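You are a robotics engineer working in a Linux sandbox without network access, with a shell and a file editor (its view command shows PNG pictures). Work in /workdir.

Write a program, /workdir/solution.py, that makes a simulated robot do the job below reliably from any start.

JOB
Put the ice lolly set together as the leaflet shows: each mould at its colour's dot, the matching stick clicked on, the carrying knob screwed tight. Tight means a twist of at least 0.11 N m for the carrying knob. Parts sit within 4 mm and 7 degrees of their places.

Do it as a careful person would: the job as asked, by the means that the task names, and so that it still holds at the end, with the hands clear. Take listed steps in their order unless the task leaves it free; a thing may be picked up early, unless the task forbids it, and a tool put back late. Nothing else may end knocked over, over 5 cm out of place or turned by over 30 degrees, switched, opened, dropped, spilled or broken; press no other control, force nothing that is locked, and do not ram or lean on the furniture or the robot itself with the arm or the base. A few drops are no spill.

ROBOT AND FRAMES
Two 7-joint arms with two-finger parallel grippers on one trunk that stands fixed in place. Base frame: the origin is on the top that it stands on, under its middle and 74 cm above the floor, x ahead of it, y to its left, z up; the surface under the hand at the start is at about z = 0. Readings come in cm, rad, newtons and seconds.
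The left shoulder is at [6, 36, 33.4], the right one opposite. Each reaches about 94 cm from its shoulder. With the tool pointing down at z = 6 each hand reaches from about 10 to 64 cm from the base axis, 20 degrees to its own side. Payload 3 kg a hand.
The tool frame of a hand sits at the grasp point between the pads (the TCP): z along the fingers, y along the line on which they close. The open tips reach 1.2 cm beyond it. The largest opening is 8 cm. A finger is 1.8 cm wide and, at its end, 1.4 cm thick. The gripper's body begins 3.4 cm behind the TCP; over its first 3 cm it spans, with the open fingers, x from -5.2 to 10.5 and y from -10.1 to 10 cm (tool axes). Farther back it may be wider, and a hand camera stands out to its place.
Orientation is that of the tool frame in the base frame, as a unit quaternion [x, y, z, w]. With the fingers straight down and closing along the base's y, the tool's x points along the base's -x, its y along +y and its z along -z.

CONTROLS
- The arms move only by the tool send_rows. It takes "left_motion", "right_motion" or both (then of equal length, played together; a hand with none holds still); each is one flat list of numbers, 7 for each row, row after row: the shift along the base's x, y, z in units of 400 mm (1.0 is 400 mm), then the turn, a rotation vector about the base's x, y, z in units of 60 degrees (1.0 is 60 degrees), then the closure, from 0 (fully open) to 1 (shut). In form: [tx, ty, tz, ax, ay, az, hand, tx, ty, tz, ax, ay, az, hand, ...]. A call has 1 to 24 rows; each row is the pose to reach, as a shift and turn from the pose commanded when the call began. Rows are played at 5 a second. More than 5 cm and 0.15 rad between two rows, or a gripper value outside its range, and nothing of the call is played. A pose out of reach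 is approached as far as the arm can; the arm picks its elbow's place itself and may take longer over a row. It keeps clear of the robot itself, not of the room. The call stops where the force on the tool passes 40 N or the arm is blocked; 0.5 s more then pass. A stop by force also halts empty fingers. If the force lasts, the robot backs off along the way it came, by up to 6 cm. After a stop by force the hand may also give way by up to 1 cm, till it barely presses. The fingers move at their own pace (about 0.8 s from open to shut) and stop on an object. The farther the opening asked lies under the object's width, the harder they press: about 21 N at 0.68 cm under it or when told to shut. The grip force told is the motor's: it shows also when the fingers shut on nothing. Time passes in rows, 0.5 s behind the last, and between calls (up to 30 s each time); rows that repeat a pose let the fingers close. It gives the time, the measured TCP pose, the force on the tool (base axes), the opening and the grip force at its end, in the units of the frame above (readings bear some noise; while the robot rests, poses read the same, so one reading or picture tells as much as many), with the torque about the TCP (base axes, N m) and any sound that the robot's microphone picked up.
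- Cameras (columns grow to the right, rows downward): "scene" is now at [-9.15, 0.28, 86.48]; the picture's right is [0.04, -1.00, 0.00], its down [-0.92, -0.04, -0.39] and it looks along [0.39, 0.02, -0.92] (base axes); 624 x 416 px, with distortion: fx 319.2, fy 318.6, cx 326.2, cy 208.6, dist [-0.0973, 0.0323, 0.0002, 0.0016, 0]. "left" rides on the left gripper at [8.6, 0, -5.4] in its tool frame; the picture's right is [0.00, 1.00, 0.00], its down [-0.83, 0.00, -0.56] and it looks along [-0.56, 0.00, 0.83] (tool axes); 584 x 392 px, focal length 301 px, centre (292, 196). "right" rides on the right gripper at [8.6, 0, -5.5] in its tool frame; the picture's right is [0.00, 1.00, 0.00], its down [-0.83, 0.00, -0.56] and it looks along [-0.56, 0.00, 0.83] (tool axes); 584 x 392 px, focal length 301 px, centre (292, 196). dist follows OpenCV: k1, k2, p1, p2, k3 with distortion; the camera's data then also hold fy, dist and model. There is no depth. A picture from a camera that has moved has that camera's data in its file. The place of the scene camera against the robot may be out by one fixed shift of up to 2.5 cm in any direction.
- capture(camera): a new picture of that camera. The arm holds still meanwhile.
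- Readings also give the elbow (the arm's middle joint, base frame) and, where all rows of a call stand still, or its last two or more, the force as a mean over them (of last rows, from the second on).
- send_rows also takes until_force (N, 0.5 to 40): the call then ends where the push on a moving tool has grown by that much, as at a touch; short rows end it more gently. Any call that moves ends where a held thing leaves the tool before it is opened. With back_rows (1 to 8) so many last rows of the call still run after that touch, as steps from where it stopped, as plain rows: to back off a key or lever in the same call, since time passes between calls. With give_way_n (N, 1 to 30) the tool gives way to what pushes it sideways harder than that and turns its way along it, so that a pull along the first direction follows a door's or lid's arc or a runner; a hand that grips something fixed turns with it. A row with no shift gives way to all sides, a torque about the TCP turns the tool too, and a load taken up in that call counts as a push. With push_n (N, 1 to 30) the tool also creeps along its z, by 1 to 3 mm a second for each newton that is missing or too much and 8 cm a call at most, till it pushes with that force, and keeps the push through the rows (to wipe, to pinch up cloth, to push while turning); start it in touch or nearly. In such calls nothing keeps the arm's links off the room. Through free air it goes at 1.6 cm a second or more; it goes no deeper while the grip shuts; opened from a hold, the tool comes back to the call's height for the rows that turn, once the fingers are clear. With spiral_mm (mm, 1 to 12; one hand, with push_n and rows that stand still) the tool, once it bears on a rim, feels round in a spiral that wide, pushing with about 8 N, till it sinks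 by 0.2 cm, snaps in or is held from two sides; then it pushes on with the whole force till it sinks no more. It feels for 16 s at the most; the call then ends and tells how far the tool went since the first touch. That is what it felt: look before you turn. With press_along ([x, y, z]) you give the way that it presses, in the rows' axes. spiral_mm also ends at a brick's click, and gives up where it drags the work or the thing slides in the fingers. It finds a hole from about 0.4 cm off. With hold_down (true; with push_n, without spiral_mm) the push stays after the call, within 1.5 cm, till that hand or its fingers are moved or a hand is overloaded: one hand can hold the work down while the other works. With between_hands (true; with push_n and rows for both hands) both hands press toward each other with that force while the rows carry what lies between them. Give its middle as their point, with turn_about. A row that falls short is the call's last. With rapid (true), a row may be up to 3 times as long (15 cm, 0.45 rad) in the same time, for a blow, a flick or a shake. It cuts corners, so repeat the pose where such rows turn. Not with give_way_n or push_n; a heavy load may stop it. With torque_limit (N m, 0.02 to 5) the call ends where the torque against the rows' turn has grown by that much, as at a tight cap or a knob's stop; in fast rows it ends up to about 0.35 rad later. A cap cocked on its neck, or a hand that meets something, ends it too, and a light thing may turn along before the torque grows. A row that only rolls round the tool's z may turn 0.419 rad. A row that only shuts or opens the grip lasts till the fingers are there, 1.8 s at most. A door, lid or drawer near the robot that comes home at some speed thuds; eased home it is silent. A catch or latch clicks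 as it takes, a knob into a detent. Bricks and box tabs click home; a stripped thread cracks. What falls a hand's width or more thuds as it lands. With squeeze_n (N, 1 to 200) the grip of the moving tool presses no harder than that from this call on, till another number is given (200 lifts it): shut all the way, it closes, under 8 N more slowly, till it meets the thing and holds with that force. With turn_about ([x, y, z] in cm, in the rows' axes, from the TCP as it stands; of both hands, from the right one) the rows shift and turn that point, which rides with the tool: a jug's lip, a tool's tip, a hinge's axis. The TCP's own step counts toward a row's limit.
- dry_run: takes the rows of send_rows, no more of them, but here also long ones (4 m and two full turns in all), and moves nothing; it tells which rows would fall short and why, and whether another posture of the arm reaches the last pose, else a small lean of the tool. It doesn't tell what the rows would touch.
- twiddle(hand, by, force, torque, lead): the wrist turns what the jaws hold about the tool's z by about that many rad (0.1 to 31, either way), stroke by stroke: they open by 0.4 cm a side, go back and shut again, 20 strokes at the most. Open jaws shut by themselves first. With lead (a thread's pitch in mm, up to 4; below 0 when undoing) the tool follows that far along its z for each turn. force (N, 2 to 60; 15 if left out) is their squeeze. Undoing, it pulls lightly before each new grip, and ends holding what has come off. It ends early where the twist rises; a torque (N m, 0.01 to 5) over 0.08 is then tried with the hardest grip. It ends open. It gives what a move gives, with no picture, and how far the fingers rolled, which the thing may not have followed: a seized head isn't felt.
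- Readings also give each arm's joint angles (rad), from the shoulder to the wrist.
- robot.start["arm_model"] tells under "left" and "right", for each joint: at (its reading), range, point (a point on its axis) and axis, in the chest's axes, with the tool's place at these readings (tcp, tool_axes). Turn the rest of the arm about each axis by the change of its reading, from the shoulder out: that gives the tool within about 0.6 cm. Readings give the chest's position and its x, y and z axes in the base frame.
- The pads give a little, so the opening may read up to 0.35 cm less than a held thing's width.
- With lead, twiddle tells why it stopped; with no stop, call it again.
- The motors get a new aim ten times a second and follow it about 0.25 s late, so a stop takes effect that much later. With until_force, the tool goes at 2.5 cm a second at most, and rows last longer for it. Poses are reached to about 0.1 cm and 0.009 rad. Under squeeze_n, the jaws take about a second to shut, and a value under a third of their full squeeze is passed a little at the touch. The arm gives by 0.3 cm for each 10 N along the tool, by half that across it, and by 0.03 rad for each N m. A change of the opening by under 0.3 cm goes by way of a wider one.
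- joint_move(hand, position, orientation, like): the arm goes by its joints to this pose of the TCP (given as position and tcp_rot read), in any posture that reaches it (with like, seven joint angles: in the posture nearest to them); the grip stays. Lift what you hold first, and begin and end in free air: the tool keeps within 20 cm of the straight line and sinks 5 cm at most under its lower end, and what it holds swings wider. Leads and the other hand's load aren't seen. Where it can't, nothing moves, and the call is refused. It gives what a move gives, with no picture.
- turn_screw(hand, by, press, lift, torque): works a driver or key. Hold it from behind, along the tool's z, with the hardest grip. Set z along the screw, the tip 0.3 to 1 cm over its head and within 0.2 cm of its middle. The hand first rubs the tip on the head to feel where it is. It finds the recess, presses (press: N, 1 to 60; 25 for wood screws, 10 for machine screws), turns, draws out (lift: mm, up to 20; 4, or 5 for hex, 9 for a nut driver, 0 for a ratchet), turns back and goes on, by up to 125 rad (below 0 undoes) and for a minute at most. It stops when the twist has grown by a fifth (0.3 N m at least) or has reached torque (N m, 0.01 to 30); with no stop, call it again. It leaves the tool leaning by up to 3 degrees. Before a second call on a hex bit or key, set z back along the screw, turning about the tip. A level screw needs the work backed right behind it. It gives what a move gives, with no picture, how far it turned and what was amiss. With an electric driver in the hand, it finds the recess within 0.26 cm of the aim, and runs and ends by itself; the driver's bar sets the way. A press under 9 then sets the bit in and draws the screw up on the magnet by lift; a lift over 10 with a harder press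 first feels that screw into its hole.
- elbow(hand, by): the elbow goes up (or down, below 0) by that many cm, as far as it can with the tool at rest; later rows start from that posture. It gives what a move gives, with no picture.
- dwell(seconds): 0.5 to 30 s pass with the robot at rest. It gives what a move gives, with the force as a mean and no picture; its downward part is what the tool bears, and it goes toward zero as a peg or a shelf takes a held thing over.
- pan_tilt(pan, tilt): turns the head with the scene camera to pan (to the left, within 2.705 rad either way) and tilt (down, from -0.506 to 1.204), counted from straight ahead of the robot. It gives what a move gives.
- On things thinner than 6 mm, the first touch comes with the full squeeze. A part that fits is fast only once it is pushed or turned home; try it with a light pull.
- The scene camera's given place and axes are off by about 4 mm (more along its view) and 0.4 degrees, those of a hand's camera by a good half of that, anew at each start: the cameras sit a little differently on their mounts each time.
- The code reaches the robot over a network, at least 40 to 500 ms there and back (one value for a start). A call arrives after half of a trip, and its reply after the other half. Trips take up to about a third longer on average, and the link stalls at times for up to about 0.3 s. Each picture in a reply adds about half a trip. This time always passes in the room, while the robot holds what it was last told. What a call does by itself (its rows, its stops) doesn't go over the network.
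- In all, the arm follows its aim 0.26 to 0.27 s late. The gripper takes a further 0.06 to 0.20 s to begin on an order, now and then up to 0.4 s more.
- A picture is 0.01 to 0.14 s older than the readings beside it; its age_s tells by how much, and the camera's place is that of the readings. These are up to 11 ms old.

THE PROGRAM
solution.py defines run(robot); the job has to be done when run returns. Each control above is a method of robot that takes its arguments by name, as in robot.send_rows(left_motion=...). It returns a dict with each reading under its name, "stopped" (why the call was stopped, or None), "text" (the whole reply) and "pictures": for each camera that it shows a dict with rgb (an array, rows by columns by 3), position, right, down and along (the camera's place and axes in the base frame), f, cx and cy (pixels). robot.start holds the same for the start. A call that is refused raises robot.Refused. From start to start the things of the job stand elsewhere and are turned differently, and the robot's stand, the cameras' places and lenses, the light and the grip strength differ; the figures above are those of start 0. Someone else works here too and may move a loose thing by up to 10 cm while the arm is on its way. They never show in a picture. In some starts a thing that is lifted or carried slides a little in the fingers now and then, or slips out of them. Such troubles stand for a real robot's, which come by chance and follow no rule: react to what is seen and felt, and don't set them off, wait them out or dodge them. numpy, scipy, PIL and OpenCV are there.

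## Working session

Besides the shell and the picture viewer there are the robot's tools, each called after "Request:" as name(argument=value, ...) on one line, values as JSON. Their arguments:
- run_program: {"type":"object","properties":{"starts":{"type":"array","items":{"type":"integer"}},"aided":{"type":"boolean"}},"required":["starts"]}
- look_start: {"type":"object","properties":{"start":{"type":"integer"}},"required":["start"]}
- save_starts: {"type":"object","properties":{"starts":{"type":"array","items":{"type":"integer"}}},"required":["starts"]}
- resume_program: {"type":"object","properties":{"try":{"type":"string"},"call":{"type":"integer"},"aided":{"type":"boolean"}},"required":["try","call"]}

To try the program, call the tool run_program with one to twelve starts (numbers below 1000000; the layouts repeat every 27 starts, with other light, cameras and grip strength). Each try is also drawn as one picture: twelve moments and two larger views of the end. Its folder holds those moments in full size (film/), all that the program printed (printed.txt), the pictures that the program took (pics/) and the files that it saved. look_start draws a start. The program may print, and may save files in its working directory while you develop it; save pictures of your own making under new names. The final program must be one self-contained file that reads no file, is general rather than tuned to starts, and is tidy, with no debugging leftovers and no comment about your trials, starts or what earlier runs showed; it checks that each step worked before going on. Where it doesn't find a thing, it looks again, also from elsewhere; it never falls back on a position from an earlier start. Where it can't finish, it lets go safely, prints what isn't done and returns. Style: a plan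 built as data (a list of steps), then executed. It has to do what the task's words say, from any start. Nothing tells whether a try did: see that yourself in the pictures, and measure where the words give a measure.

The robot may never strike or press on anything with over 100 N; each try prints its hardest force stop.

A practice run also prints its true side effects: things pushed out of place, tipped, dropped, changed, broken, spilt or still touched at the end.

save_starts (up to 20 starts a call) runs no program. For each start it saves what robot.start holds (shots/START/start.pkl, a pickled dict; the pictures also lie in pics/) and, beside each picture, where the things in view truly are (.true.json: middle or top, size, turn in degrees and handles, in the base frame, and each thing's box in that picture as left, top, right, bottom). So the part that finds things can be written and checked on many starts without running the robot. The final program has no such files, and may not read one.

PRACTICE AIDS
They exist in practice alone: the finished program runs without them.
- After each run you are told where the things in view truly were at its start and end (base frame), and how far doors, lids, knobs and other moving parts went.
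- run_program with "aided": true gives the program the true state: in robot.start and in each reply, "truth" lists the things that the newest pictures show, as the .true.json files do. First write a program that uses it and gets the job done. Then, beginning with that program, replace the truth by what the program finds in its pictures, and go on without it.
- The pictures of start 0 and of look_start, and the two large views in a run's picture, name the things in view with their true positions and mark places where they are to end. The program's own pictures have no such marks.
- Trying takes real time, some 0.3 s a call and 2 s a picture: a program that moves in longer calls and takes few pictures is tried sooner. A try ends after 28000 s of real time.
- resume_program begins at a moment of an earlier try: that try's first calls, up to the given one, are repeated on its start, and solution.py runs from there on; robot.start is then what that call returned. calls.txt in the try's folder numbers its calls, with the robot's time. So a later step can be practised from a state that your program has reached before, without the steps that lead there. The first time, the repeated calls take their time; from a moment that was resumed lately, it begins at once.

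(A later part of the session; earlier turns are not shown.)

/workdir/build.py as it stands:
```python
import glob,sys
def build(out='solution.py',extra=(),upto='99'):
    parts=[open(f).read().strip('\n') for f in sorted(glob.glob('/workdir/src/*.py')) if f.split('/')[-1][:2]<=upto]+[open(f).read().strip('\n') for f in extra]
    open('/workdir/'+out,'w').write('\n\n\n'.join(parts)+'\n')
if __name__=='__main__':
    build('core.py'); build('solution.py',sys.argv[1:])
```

Request:
run_program(starts=[1,1000,1001,1007,1009,1010,1011,1012], aided=true)

```text
start 1: the program ran to its end; ended at 228 s after 108 calls; force stops 0; side effects: none; picture: runs/034_start1/film.png
truly, at the start (base frame, cm): lolly rack middle [18.6, 1.8, 3.2], turned 45.0 degrees; red lolly mould middle [34.8, 29.6, 4.5], turned -89.0 degrees; orange lolly mould middle [42.1, 37.6, 4.5], turned -89.0 degrees; yellow lolly mould middle [35.0, 21.8, 4.5], turned -89.0 degrees; green lolly mould middle [42.5, 22.0, 4.5], turned -89.0 degrees; blue lolly mould middle [34.6, 37.4, 4.5], turned -89.0 degrees; purple lolly mould middle [42.3, 29.8, 4.5], turned -89.0 degrees; red lolly stick middle [53.6, -31.6, 3.0], turned 31.0 degrees; orange lolly stick middle [17.8, -43.9, 3.0], turned 180.0 degrees; yellow lolly stick middle [63.6, -29.5, 3.0], turned 174.0 degrees; green lolly stick middle [30.5, -18.7, 5.9], turned -90.0 degrees; blue lolly stick middle [38.5, -18.7, 5.9], turned -90.0 degrees; purple lolly stick middle [30.5, -26.5, 5.9], turned -90.0 degrees; carrying knob middle [20.5, 25.3, 5.2], turned 97.0 degrees; lolly leaflet middle [60.8, 0.3, 13.3], turned -89.0 degrees; orange t-shirt middle [61.8, -40.3, 3.6]
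truly, at the end (base frame, cm): lolly rack middle [18.6, 1.8, 3.2], turned 45.0 degrees; red lolly mould middle [11.2, -0.9, 4.5], turned 45.0 degrees; orange lolly mould middle [16.2, 4.3, 4.5], turned 45.0 degrees; yellow lolly mould middle [21.3, 9.2, 4.5], turned -135.0 degrees; green lolly mould middle [42.5, 22.0, 4.5], turned -89.0 degrees; blue lolly mould middle [34.6, 37.4, 4.5], turned -89.0 degrees; purple lolly mould middle [42.3, 29.8, 4.5], turned -89.0 degrees; red lolly stick middle [53.6, -31.6, 3.0], turned 31.0 degrees; yellow lolly stick middle [63.6, -29.5, 3.0], turned 174.0 degrees; green lolly stick middle [30.5, -18.7, 5.9], turned -90.0 degrees; blue lolly stick middle [38.5, -18.7, 5.9], turned -90.0 degrees; purple lolly stick middle [30.5, -26.5, 5.9], turned -90.0 degrees; carrying knob middle [20.5, 25.3, 5.2], turned 97.0 degrees
The lolly set is put together.
calls 108 pics 28 cpu 60

start 1000: the program ran to its end; ended at 1130 s after 540 calls; force stops 0; side effects: none; picture: runs/034_start1000/film.png
truly, at the start (base frame, cm): lolly rack middle [18.6, 1.8, 3.2], turned 45.0 degrees; red lolly mould middle [34.8, 29.6, 4.5], turned -89.0 degrees; orange lolly mould middle [42.2, 37.5, 4.5], turned -89.0 degrees; yellow lolly mould middle [35.0, 21.8, 4.5], turned -89.0 degrees; green lolly mould middle [42.5, 22.0, 4.5], turned -89.0 degrees; blue lolly mould middle [34.7, 37.4, 4.5], turned -89.0 degrees; purple lolly mould middle [42.3, 29.8, 4.5], turned -89.0 degrees; red lolly stick middle [53.6, -31.6, 3.0], turned 31.0 degrees; yellow lolly stick middle [63.6, -29.5, 3.0], turned 174.0 degrees; green lolly stick middle [30.5, -18.7, 5.9], turned -90.0 degrees; blue lolly stick middle [38.5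, -18.7, 5.9], turned -90.0 degrees; purple lolly stick middle [30.5, -26.5, 5.9], turned -90.0 degrees; carrying knob middle [20.5, 25.3, 5.2], turned 97.0 degrees; mould block middle [34.8, 29.6, 1.1], turned -89.0 degrees; lolly leaflet middle [60.8, 0.3, 13.3], turned -89.0 degrees; green t-shirt middle [61.2, 41.7, 3.2]
truly, at the end (base frame, cm): lolly rack middle [19.1, 1.8, 3.2], turned 46.0 degrees; red lolly mould middle [11.7, -1.0, 4.5], turned 46.0 degrees; orange lolly mould middle [16.7, 4.1, 4.5], turned 46.0 degrees; yellow lolly mould middle [21.6, 9.3, 4.5], turned 46.0 degrees; green lolly mould middle [16.5, -5.8, 4.5], turned 46.0 degrees; blue lolly mould middle [21.6, -0.6, 4.5], turned 46.0 degrees; purple lolly mould middle [26.6, 4.6, 4.5], turned 46.0 degrees; red lolly stick middle [11.7, -1.0, 7.7], turned -133.0 degrees; orange lolly stick middle [16.7, 4.2, 7.7], turned -134.0 degrees; yellow lolly stick middle [21.7, 9.4, 7.6], turned -134.0 degrees; green lolly stick middle [16.5, -5.8, 7.6], turned 46.0 degrees; blue lolly stick middle [21.5, -0.6, 7.6], turned -132.0 degrees; purple lolly stick middle [26.7, 4.7, 7.6], turned -134.0 degrees; carrying knob middle [19.1, 1.8, 10.3], turned -179.0 degrees
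truly, parts that move: second window sash turns from 0 (shut) to 80 (open) degrees: 0 at the start, 0 to 0 on the way, 0 at the end
Trying to click the yellow stick on: it is not in the fingers as it should be.
The lolly set is put together.
calls 540 pics 104 cpu 177

start 1001: the program ran to its end; ended at 975 s after 477 calls; force stops 0; side effects: none; picture: runs/034_start1001/film.png
truly, at the start (base frame, cm): lolly rack middle [20.4, 8.0, 3.2], turned 13.0 degrees; red lolly mould middle [29.5, 33.5, 4.5], turned -90.0 degrees; orange lolly mould middle [37.0, 41.3, 4.5], turned -90.0 degrees; yellow lolly mould middle [29.5, 25.7, 4.5], turned -90.0 degrees; green lolly mould middle [37.2, 18.5, 4.0], turned 49.0 degrees; blue lolly mould middle [29.5, 41.3, 4.5], turned -90.0 degrees; purple lolly mould middle [37.0, 33.5, 4.5], turned -90.0 degrees; red lolly stick middle [33.7, -30.2, 5.9], turned -93.0 degrees; orange lolly stick middle [26.9, -35.6, 5.7], turned -3.0 degrees; yellow lolly stick middle [34.1, -22.4, 5.9], turned -93.0 degrees; green lolly stick middle [26.5, -14.2, 5.9], turned -93.0 degrees; blue lolly stick middle [34.5, -14.6, 5.9], turned -93.0 degrees; purple lolly stick middle [10.9, -21.8, 1.9], turned 165.0 degrees; carrying knob middle [21.4, 31.7, 3.4], turned -137.0 degrees; lolly leaflet middle [53.4, -0.8, 13.3], turned -89.0 degrees; green t-shirt middle [56.2, 46.7, 3.2]
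truly, at the end (base frame, cm): lolly rack middle [20.4, 8.2, 3.2], turned 15.0 degrees; red lolly mould middle [12.5, 9.6, 4.5], turned 15.0 degrees; orange lolly mould middle [19.5, 11.4, 4.5], turned 15.0 degrees; yellow lolly mould middle [26.4, 13.5, 4.5], turned 16.0 degrees; green lolly mould middle [14.4, 3.0, 4.5], turned -164.0 degrees; blue lolly mould middle [21.2, 5.0, 4.5], turned 15.0 degrees; purple lolly mould middle [28.2, 6.8, 4.5], turned -165.0 degrees; red lolly stick middle [12.5, 9.6, 7.6], turned -165.0 degrees; orange lolly stick middle [19.6, 11.5, 7.6], turned -164.0 degrees; yellow lolly stick middle [26.4, 13.5, 7.6], turned -164.0 degrees; green lolly stick middle [14.4, 3.0, 7.6], turned -164.0 degrees; blue lolly stick middle [21.2, 5.0, 7.6], turned -165.0 degrees; purple lolly stick middle [28.2, 6.8, 7.6], turned -165.0 degrees; carrying knob middle [20.4, 8.2, 10.3], turned -28.0 degrees; second window sash middle [80.4, 18.3, 75.0], turned to 0.0 degrees (shut 0.0, open 80.0)
truly, parts that move: second window sash turns from 0 (shut) to 80 (open) degrees: 0 at the start, 0 to 0 on the way, 0 at the end
The lolly set is put together.
calls 477 pics 78 cpu 137

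start 1007: the program ran to its end; ended at 926 s after 454 calls; force stops 0; side effects: none; picture: runs/034_start1007/film.png
truly, at the start (base frame, cm): lolly rack middle [30.2, -4.4, 3.2], turned -86.0 degrees; red lolly mould middle [34.5, 23.5, 4.5], turned -90.0 degrees; orange lolly mould middle [33.4, 43.5, 4.0], turned 26.0 degrees; yellow lolly mould middle [34.5, 15.7, 4.5], turned -90.0 degrees; green lolly mould middle [42.0, 15.7, 4.5], turned -90.0 degrees; blue lolly mould middle [34.5, 31.3, 4.5], turned -90.0 degrees; purple lolly mould middle [42.0, 23.5, 4.5], turned -90.0 degrees; red lolly stick middle [26.3, -60.7, 3.0], turned -129.0 degrees; orange lolly stick middle [23.0, -46.7, 1.9], turned -24.0 degrees; yellow lolly stick middle [38.5, -31.5, 5.9], turned -90.0 degrees; green lolly stick middle [30.5, -23.7, 5.9], turned -90.0 degrees; blue lolly stick middle [42.9, -12.9, 1.9], turned -63.0 degrees; purple lolly stick middle [30.5, -31.5, 5.9], turned -90.0 degrees; carrying knob middle [19.7, 28.9, 5.2], turned -100.0 degrees; orange t-shirt middle [61.8, -45.3, 3.6]; drying stand middle [34.5, -31.5, 3.4], turned -90.0 degrees
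truly, at the end (base frame, cm): lolly rack middle [30.1, -4.3, 3.2], turned -86.0 degrees; red lolly mould middle [33.1, 3.1, 4.5], turned -86.0 degrees; orange lolly mould middle [33.5, -4.0, 4.5], turned -86.0 degrees; yellow lolly mould middle [33.9, -11.3, 4.5], turned -86.0 degrees; green lolly mould middle [26.2, 2.7, 4.5], turned -86.0 degrees; blue lolly mould middle [26.6, -4.5, 4.5], turned -86.0 degrees; purple lolly mould middle [27.2, -11.6, 4.5], turned -86.0 degrees; red lolly stick middle [33.1, 3.2, 7.6], turned 94.0 degrees; orange lolly stick middle [33.5, -4.0, 7.6], turned -86.0 degrees; yellow lolly stick middle [33.9, -11.3, 7.6], turned -86.0 degrees; green lolly stick middle [26.2, 2.7, 7.6], turned 93.0 degrees; blue lolly stick middle [26.6, -4.5, 7.7], turned 94.0 degrees; purple lolly stick middle [27.2, -11.6, 7.7], turned -87.0 degrees; carrying knob middle [30.1, -4.3, 10.3], turned -66.0 degrees
truly, parts that move: second window sash turns from 0 (shut) to 80 (open) degrees: 0 at the start, 0 to 0 on the way, 0 at the end
The lolly set is put together.
calls 454 pics 79 cpu 143

start 1009: the program ran to its end; ended at 1089 s after 440 calls; force stops 0; side effects: none; picture: runs/034_start1009/film.png
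truly, at the start (base frame, cm): lolly rack middle [22.3, -0.7, 3.2], turned 70.0 degrees; red lolly mould middle [34.5, 28.5, 4.5], turned -90.0 degrees; orange lolly mould middle [42.0, 36.3, 4.5], turned -90.0 degrees; yellow lolly mould middle [34.5, 20.7, 4.5], turned -90.0 degrees; green lolly mould middle [42.0, 20.7, 4.5], turned -90.0 degrees; blue lolly mould middle [34.5, 36.3, 4.5], turned -90.0 degrees; purple lolly mould middle [42.0, 28.5, 4.5], turned -90.0 degrees; red lolly stick middle [41.6, -35.8, 5.9], turned -70.0 degrees; orange lolly stick middle [34.0, -38.4, 5.9], turned -70.0 degrees; yellow lolly stick middle [46.2, -22.7, 3.0], turned -149.0 degrees; green lolly stick middle [28.8, -23.7, 5.9], turned -70.0 degrees; blue lolly stick middle [27.8, -13.3, 3.0], turned -137.0 degrees; purple lolly stick middle [31.4, -31.1, 5.9], turned -70.0 degrees; carrying knob middle [20.4, 22.1, 5.2], turned 14.0 degrees; lolly leaflet middle [59.3, -0.2, 13.3], turned -89.0 degrees; orange t-shirt middle [61.8, -40.3, 3.6]
truly, at the end (base frame, cm): lolly rack middle [22.6, -0.5, 3.2], turned 66.0 degrees; red lolly mould middle [16.6, -5.7, 4.5], turned 66.0 degrees; orange lolly mould middle [19.6, 1.0, 4.5], turned -114.0 degrees; yellow lolly mould middle [22.5, 7.5, 4.5], turned 66.0 degrees; green lolly mould middle [22.8, -8.4, 4.5], turned -113.0 degrees; blue lolly mould middle [25.8, -1.8, 4.5], turned 66.0 degrees; purple lolly mould middle [28.7, 4.8, 4.5], turned 66.0 degrees; red lolly stick middle [16.6, -5.8, 7.6], turned 66.0 degrees; orange lolly stick middle [19.5, 0.9, 7.7], turned -113.0 degrees; yellow lolly stick middle [22.4, 7.5, 7.6], turned -113.0 degrees; green lolly stick middle [22.8, -8.4, 7.6], turned -113.0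 degrees; blue lolly stick middle [25.8, -1.8, 7.6], turned 67.0 degrees; purple lolly stick middle [28.7, 4.7, 7.6], turned -113.0 degrees; carrying knob middle [22.6, -0.5, 10.3], turned -36.0 degrees
truly, parts that move: second window sash turns from 0 (shut) to 80 (open) degrees: 0 at the start, 0 to 0 on the way, 0 at the end
The lolly set is put together.
calls 440 pics 73 cpu 109

start 1010: the program ran to its end; ended at 3570 s after 1454 calls; force stops 0; side effects: none; picture: runs/034_start1010/film.png
truly, at the start (base frame, cm): lolly rack middle [17.1, 0.5, 3.2], turned -98.0 degrees; red lolly mould middle [34.6, 27.2, 4.5], turned -86.0 degrees; orange lolly mould middle [41.6, 35.5, 4.5], turned -86.0 degrees; yellow lolly mould middle [35.2, 19.5, 4.5], turned -86.0 degrees; green lolly mould middle [42.6, 20.0, 4.5], turned -86.0 degrees; blue lolly mould middle [34.1, 35.0, 4.5], turned -86.0 degrees; purple lolly mould middle [42.1, 27.7, 4.5], turned -86.0 degrees; red lolly stick middle [32.6, -44.1, 3.0], turned -172.0 degrees; orange lolly stick middle [28.6, -42.5, 2.2], turned -166.0 degrees; yellow lolly stick middle [49.0, -20.4, 1.9], turned 69.0 degrees; green lolly stick middle [24.0, -20.1, 1.9], turned -111.0 degrees; blue lolly stick middle [42.6, -16.8, 5.9], turned -87.0 degrees; purple lolly stick middle [35.1, -25.0, 5.9], turned -87.0 degrees; carrying knob middle [18.3, 26.3, 5.2], turned 54.0 degrees; lolly leaflet middle [60.8, 1.5, 13.3], turned -91.0 degrees; orange t-shirt middle [61.8, -40.3, 3.6]
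truly, at the end (base frame, cm): lolly rack middle [17.5, 1.2, 3.2], turned -98.0 degrees; red lolly mould middle [22.0, 7.9, 4.5], turned 82.0 degrees; orange lolly mould middle [51.5, -27.2, 2.3], turned 8.0 degrees; yellow lolly mould middle [19.8, -6.5, 4.5], turned 82.0 degrees; green lolly mould middle [15.2, 8.8, 4.5], turned 82.0 degrees; blue lolly mould middle [14.2, 1.7, 4.5], turned 82.0 degrees; purple lolly mould middle [13.1, -5.5, 4.5], turned -98.0 degrees; red lolly stick middle [22.0, 7.8, 7.6], turned 82.0 degrees; orange lolly stick middle [54.6, -27.1, 2.6], turned -177.0 degrees; yellow lolly stick middle [19.8, -6.4, 7.7], turned 82.0 degrees; green lolly stick middle [15.2, 8.9, 7.6], turned 81.0 degrees; blue lolly stick middle [14.2, 1.6, 7.6], turned 82.0 degrees; purple lolly stick middle [13.1, -5.6, 7.7], turned -99.0 degrees; carrying knob middle [17.5, 1.2, 10.3], turned 103.0 degrees
truly, parts that move: second window sash turns from 0 (shut) to 80 (open) degrees: 0 at the start, 0 to 0 on the way, 0 at the end

Trying to click the orange stick on: the orange stick is not where it was.
Trying to click the orange stick on: the orange stick is not where it was.
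Trying to click the orange stick on: the orange stick is not where it was.
Trying to click the orange stick on: the orange stick is not where it was.
Trying to click the orange stick on: the orange stick is not where it was.
Trying to click the orange stick on: the orange stick is not where it was.
The orange mould is not seen in its seat.
Trying to set the orange mould at its dot: there is no grip that an arm can reach.
Trying to set the orange mould at its dot: there is no grip that an arm can reach.
Trying to set the orange mould at its dot: there is no grip that an arm can reach.
Trying to set the orange mould at its dot: there is no grip that an arm can reach.
Trying to set the orange mould at its dot: there is no grip that an arm can reach.
Trying to set the orange mould at its dot: there is no grip that an arm can reach.
Trying to set the orange mould at its dot: there is no grip that an arm can reach.
Trying to set the orange mould at its dot: there is no grip that an arm can reach.
Trying to set the orange mould at its dot: there is no grip that an arm can reach.
Trying to set the orange mould at its dot: there is no grip that an arm can reach.
Trying to set the orange mould at its dot: there is no grip that an arm can reach.
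Trying to set the orange mould at its dot: there is no grip that an arm can reach.
Trying to set the orange mould at its dot: there is no grip that an arm can reach.
Trying to set the orange mould at its dot: there is no grip that an arm can reach.
Trying to set the orange mould at its dot: there is no grip that an arm can reach.
Trying to set the orange mould at its dot: there is no grip that an arm can reach.
Trying to set the orange mould at its dot: there is no grip that an arm can reach.
Trying to set the orange mould at its dot: there is no grip that an arm can reach.
Trying to set the orange mould at its dot: there is no grip that an arm can reach.
Trying to set the orange mould at its dot: there is no grip that an arm can reach.
Trying to set the orange mould at its dot: there is no grip that an arm can reach.
Trying to set the orange mould at its dot: there is no grip that an arm can reach.
Trying to set the orange mould at its dot: there is no grip that an arm can reach.
Not done: set the orange mould at its dot; click the orange stick on.
calls 1454 pics 419 cpu 667

start 1011: the program ran to its end; ended at 1011 s after 500 calls; force stops 0; side effects: none; picture: runs/034_start1011/film.png
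truly, at the start (base frame, cm): lolly rack middle [28.4, 3.0, 3.2], turned 170.0 degrees; red lolly mould middle [34.5, 28.5, 4.5], turned -90.0 degrees; orange lolly mould middle [36.4, 47.4, 4.0], turned 122.0 degrees; yellow lolly mould middle [34.5, 20.7, 4.5], turned -90.0 degrees; green lolly mould middle [42.0, 20.7, 4.5], turned -90.0 degrees; blue lolly mould middle [34.5, 36.3, 4.5], turned -90.0 degrees; purple lolly mould middle [42.0, 28.5, 4.5], turned -90.0 degrees; red lolly stick middle [26.4, -51.5, 1.9], turned 94.0 degrees; orange lolly stick middle [30.5, -34.3, 5.9], turned -90.0 degrees; yellow lolly stick middle [38.5, -26.5, 5.9], turned -90.0 degrees; green lolly stick middle [20.5, -24.9, 1.9], turned -133.0 degrees; blue lolly stick middle [38.5, -18.7, 5.9], turned -90.0 degrees; purple lolly stick middle [20.3, -31.7, 1.9], turned 57.0 degrees; carrying knob middle [21.9, 24.5, 5.2], turned 157.0 degrees; orange t-shirt middle [61.8, -40.3, 3.6]; lolly leaflet middle [58.6, -0.5, 13.3], turned -91.0 degrees
truly, at the end (base frame, cm): lolly rack middle [28.3, 3.0, 3.2], turned 171.0 degrees; red lolly mould middle [35.0, -1.4, 4.5], turned -9.0 degrees; orange lolly mould middle [27.8, -0.4, 4.5], turned -9.0 degrees; yellow lolly mould middle [20.8, 0.8, 4.5], turned -9.0 degrees; green lolly mould middle [36.1, 5.3, 4.5], turned -9.0 degrees; blue lolly mould middle [28.8, 6.4, 4.5], turned 171.0 degrees; purple lolly mould middle [21.7, 7.5, 4.5], turned 171.0 degrees; red lolly stick middle [35.0, -1.4, 7.6], turned -9.0 degrees; orange lolly stick middle [27.7, -0.4, 7.6], turned 171.0 degrees; yellow lolly stick middle [20.8, 0.8, 7.7], turned 171.0 degrees; green lolly stick middle [36.0, 5.3, 7.6], turned 171.0 degrees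; blue lolly stick middle [28.8, 6.4, 7.6], turned 172.0 degrees; purple lolly stick middle [21.7, 7.5, 7.6], turned 172.0 degrees; carrying knob middle [28.3, 3.0, 10.3], turned 69.0 degrees
truly, parts that move: second window sash turns from 0 (shut) to 80 (open) degrees: 0 at the start, 0 to 0 on the way, 0 at the end
Trying to click the green stick on: it slipped out of the fingers.
The lolly set is put together.
calls 500 pics 93 cpu 157

start 1012: the program ran to its end; ended at 1173 s after 578 calls; force stops 0; side effects: none; picture: runs/034_start1012/film.png
truly, at the start (base frame, cm): lolly rack middle [33.0, 3.5, 3.2], turned -163.0 degrees; red lolly mould middle [34.5, 28.5, 4.5], turned -90.0 degrees; orange lolly mould middle [37.2, 43.0, 4.0], turned 107.0 degrees; yellow lolly mould middle [34.5, 20.7, 4.5], turned -90.0 degrees; green lolly mould middle [42.0, 20.7, 4.5], turned -90.0 degrees; blue lolly mould middle [34.5, 36.3, 4.5], turned -90.0 degrees; purple lolly mould middle [42.0, 28.5, 4.5], turned -90.0 degrees; red lolly stick middle [32.9, -53.9, 1.9], turned -171.0 degrees; orange lolly stick middle [19.8, -33.6, 2.2], turned -32.0 degrees; yellow lolly stick middle [39.3, -21.7, 5.9], turned -92.0 degrees; green lolly stick middle [20.2, -21.1, 3.0], turned 80.0 degrees; blue lolly stick middle [39.6, -13.9, 5.9], turned -92.0 degrees; purple lolly stick middle [20.9, -26.4, 2.2], turned -96.0 degrees; carrying knob middle [27.0, 28.5, 5.7], turned 90.0 degrees; orange t-shirt middle [61.8, -40.3, 3.6]; mould block middle [34.5, 28.5, 1.1], turned -90.0 degrees
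truly, at the end (base frame, cm): lolly rack middle [33.3, 3.5, 3.2], turned -163.0 degrees; red lolly mould middle [41.1, 2.3, 4.5], turned -163.0 degrees; orange lolly mould middle [34.2, 0.3, 4.5], turned 17.0 degrees; yellow lolly mould middle [27.4, -2.0, 4.5], turned -163.0 degrees; green lolly mould middle [39.1, 8.9, 4.5], turned -163.0 degrees; blue lolly mould middle [32.2, 6.7, 4.5], turned -162.0 degrees; purple lolly mould middle [25.3, 4.6, 4.5], turned -163.0 degrees; red lolly stick middle [41.1, 2.3, 7.6], turned 17.0 degrees; orange lolly stick middle [34.3, 0.3, 7.7], turned -163.0 degrees; yellow lolly stick middle [27.3, -2.0, 7.6], turned 17.0 degrees; green lolly stick middle [39.0, 8.9, 7.6], turned 17.0 degrees; blue lolly stick middle [32.3, 6.7, 7.6], turned -162.0 degrees; purple lolly stick middle [25.2, 4.6, 7.6], turned -163.0 degrees; carrying knob middle [33.3, 3.5, 10.3], turned -160.0 degrees
truly, parts that move: second window sash turns from 0 (shut) to 80 (open) degrees: 0 at the start, 0 to 0 on the way, 0 at the end
The lolly set is put together.
calls 578 pics 114 cpu 168
```

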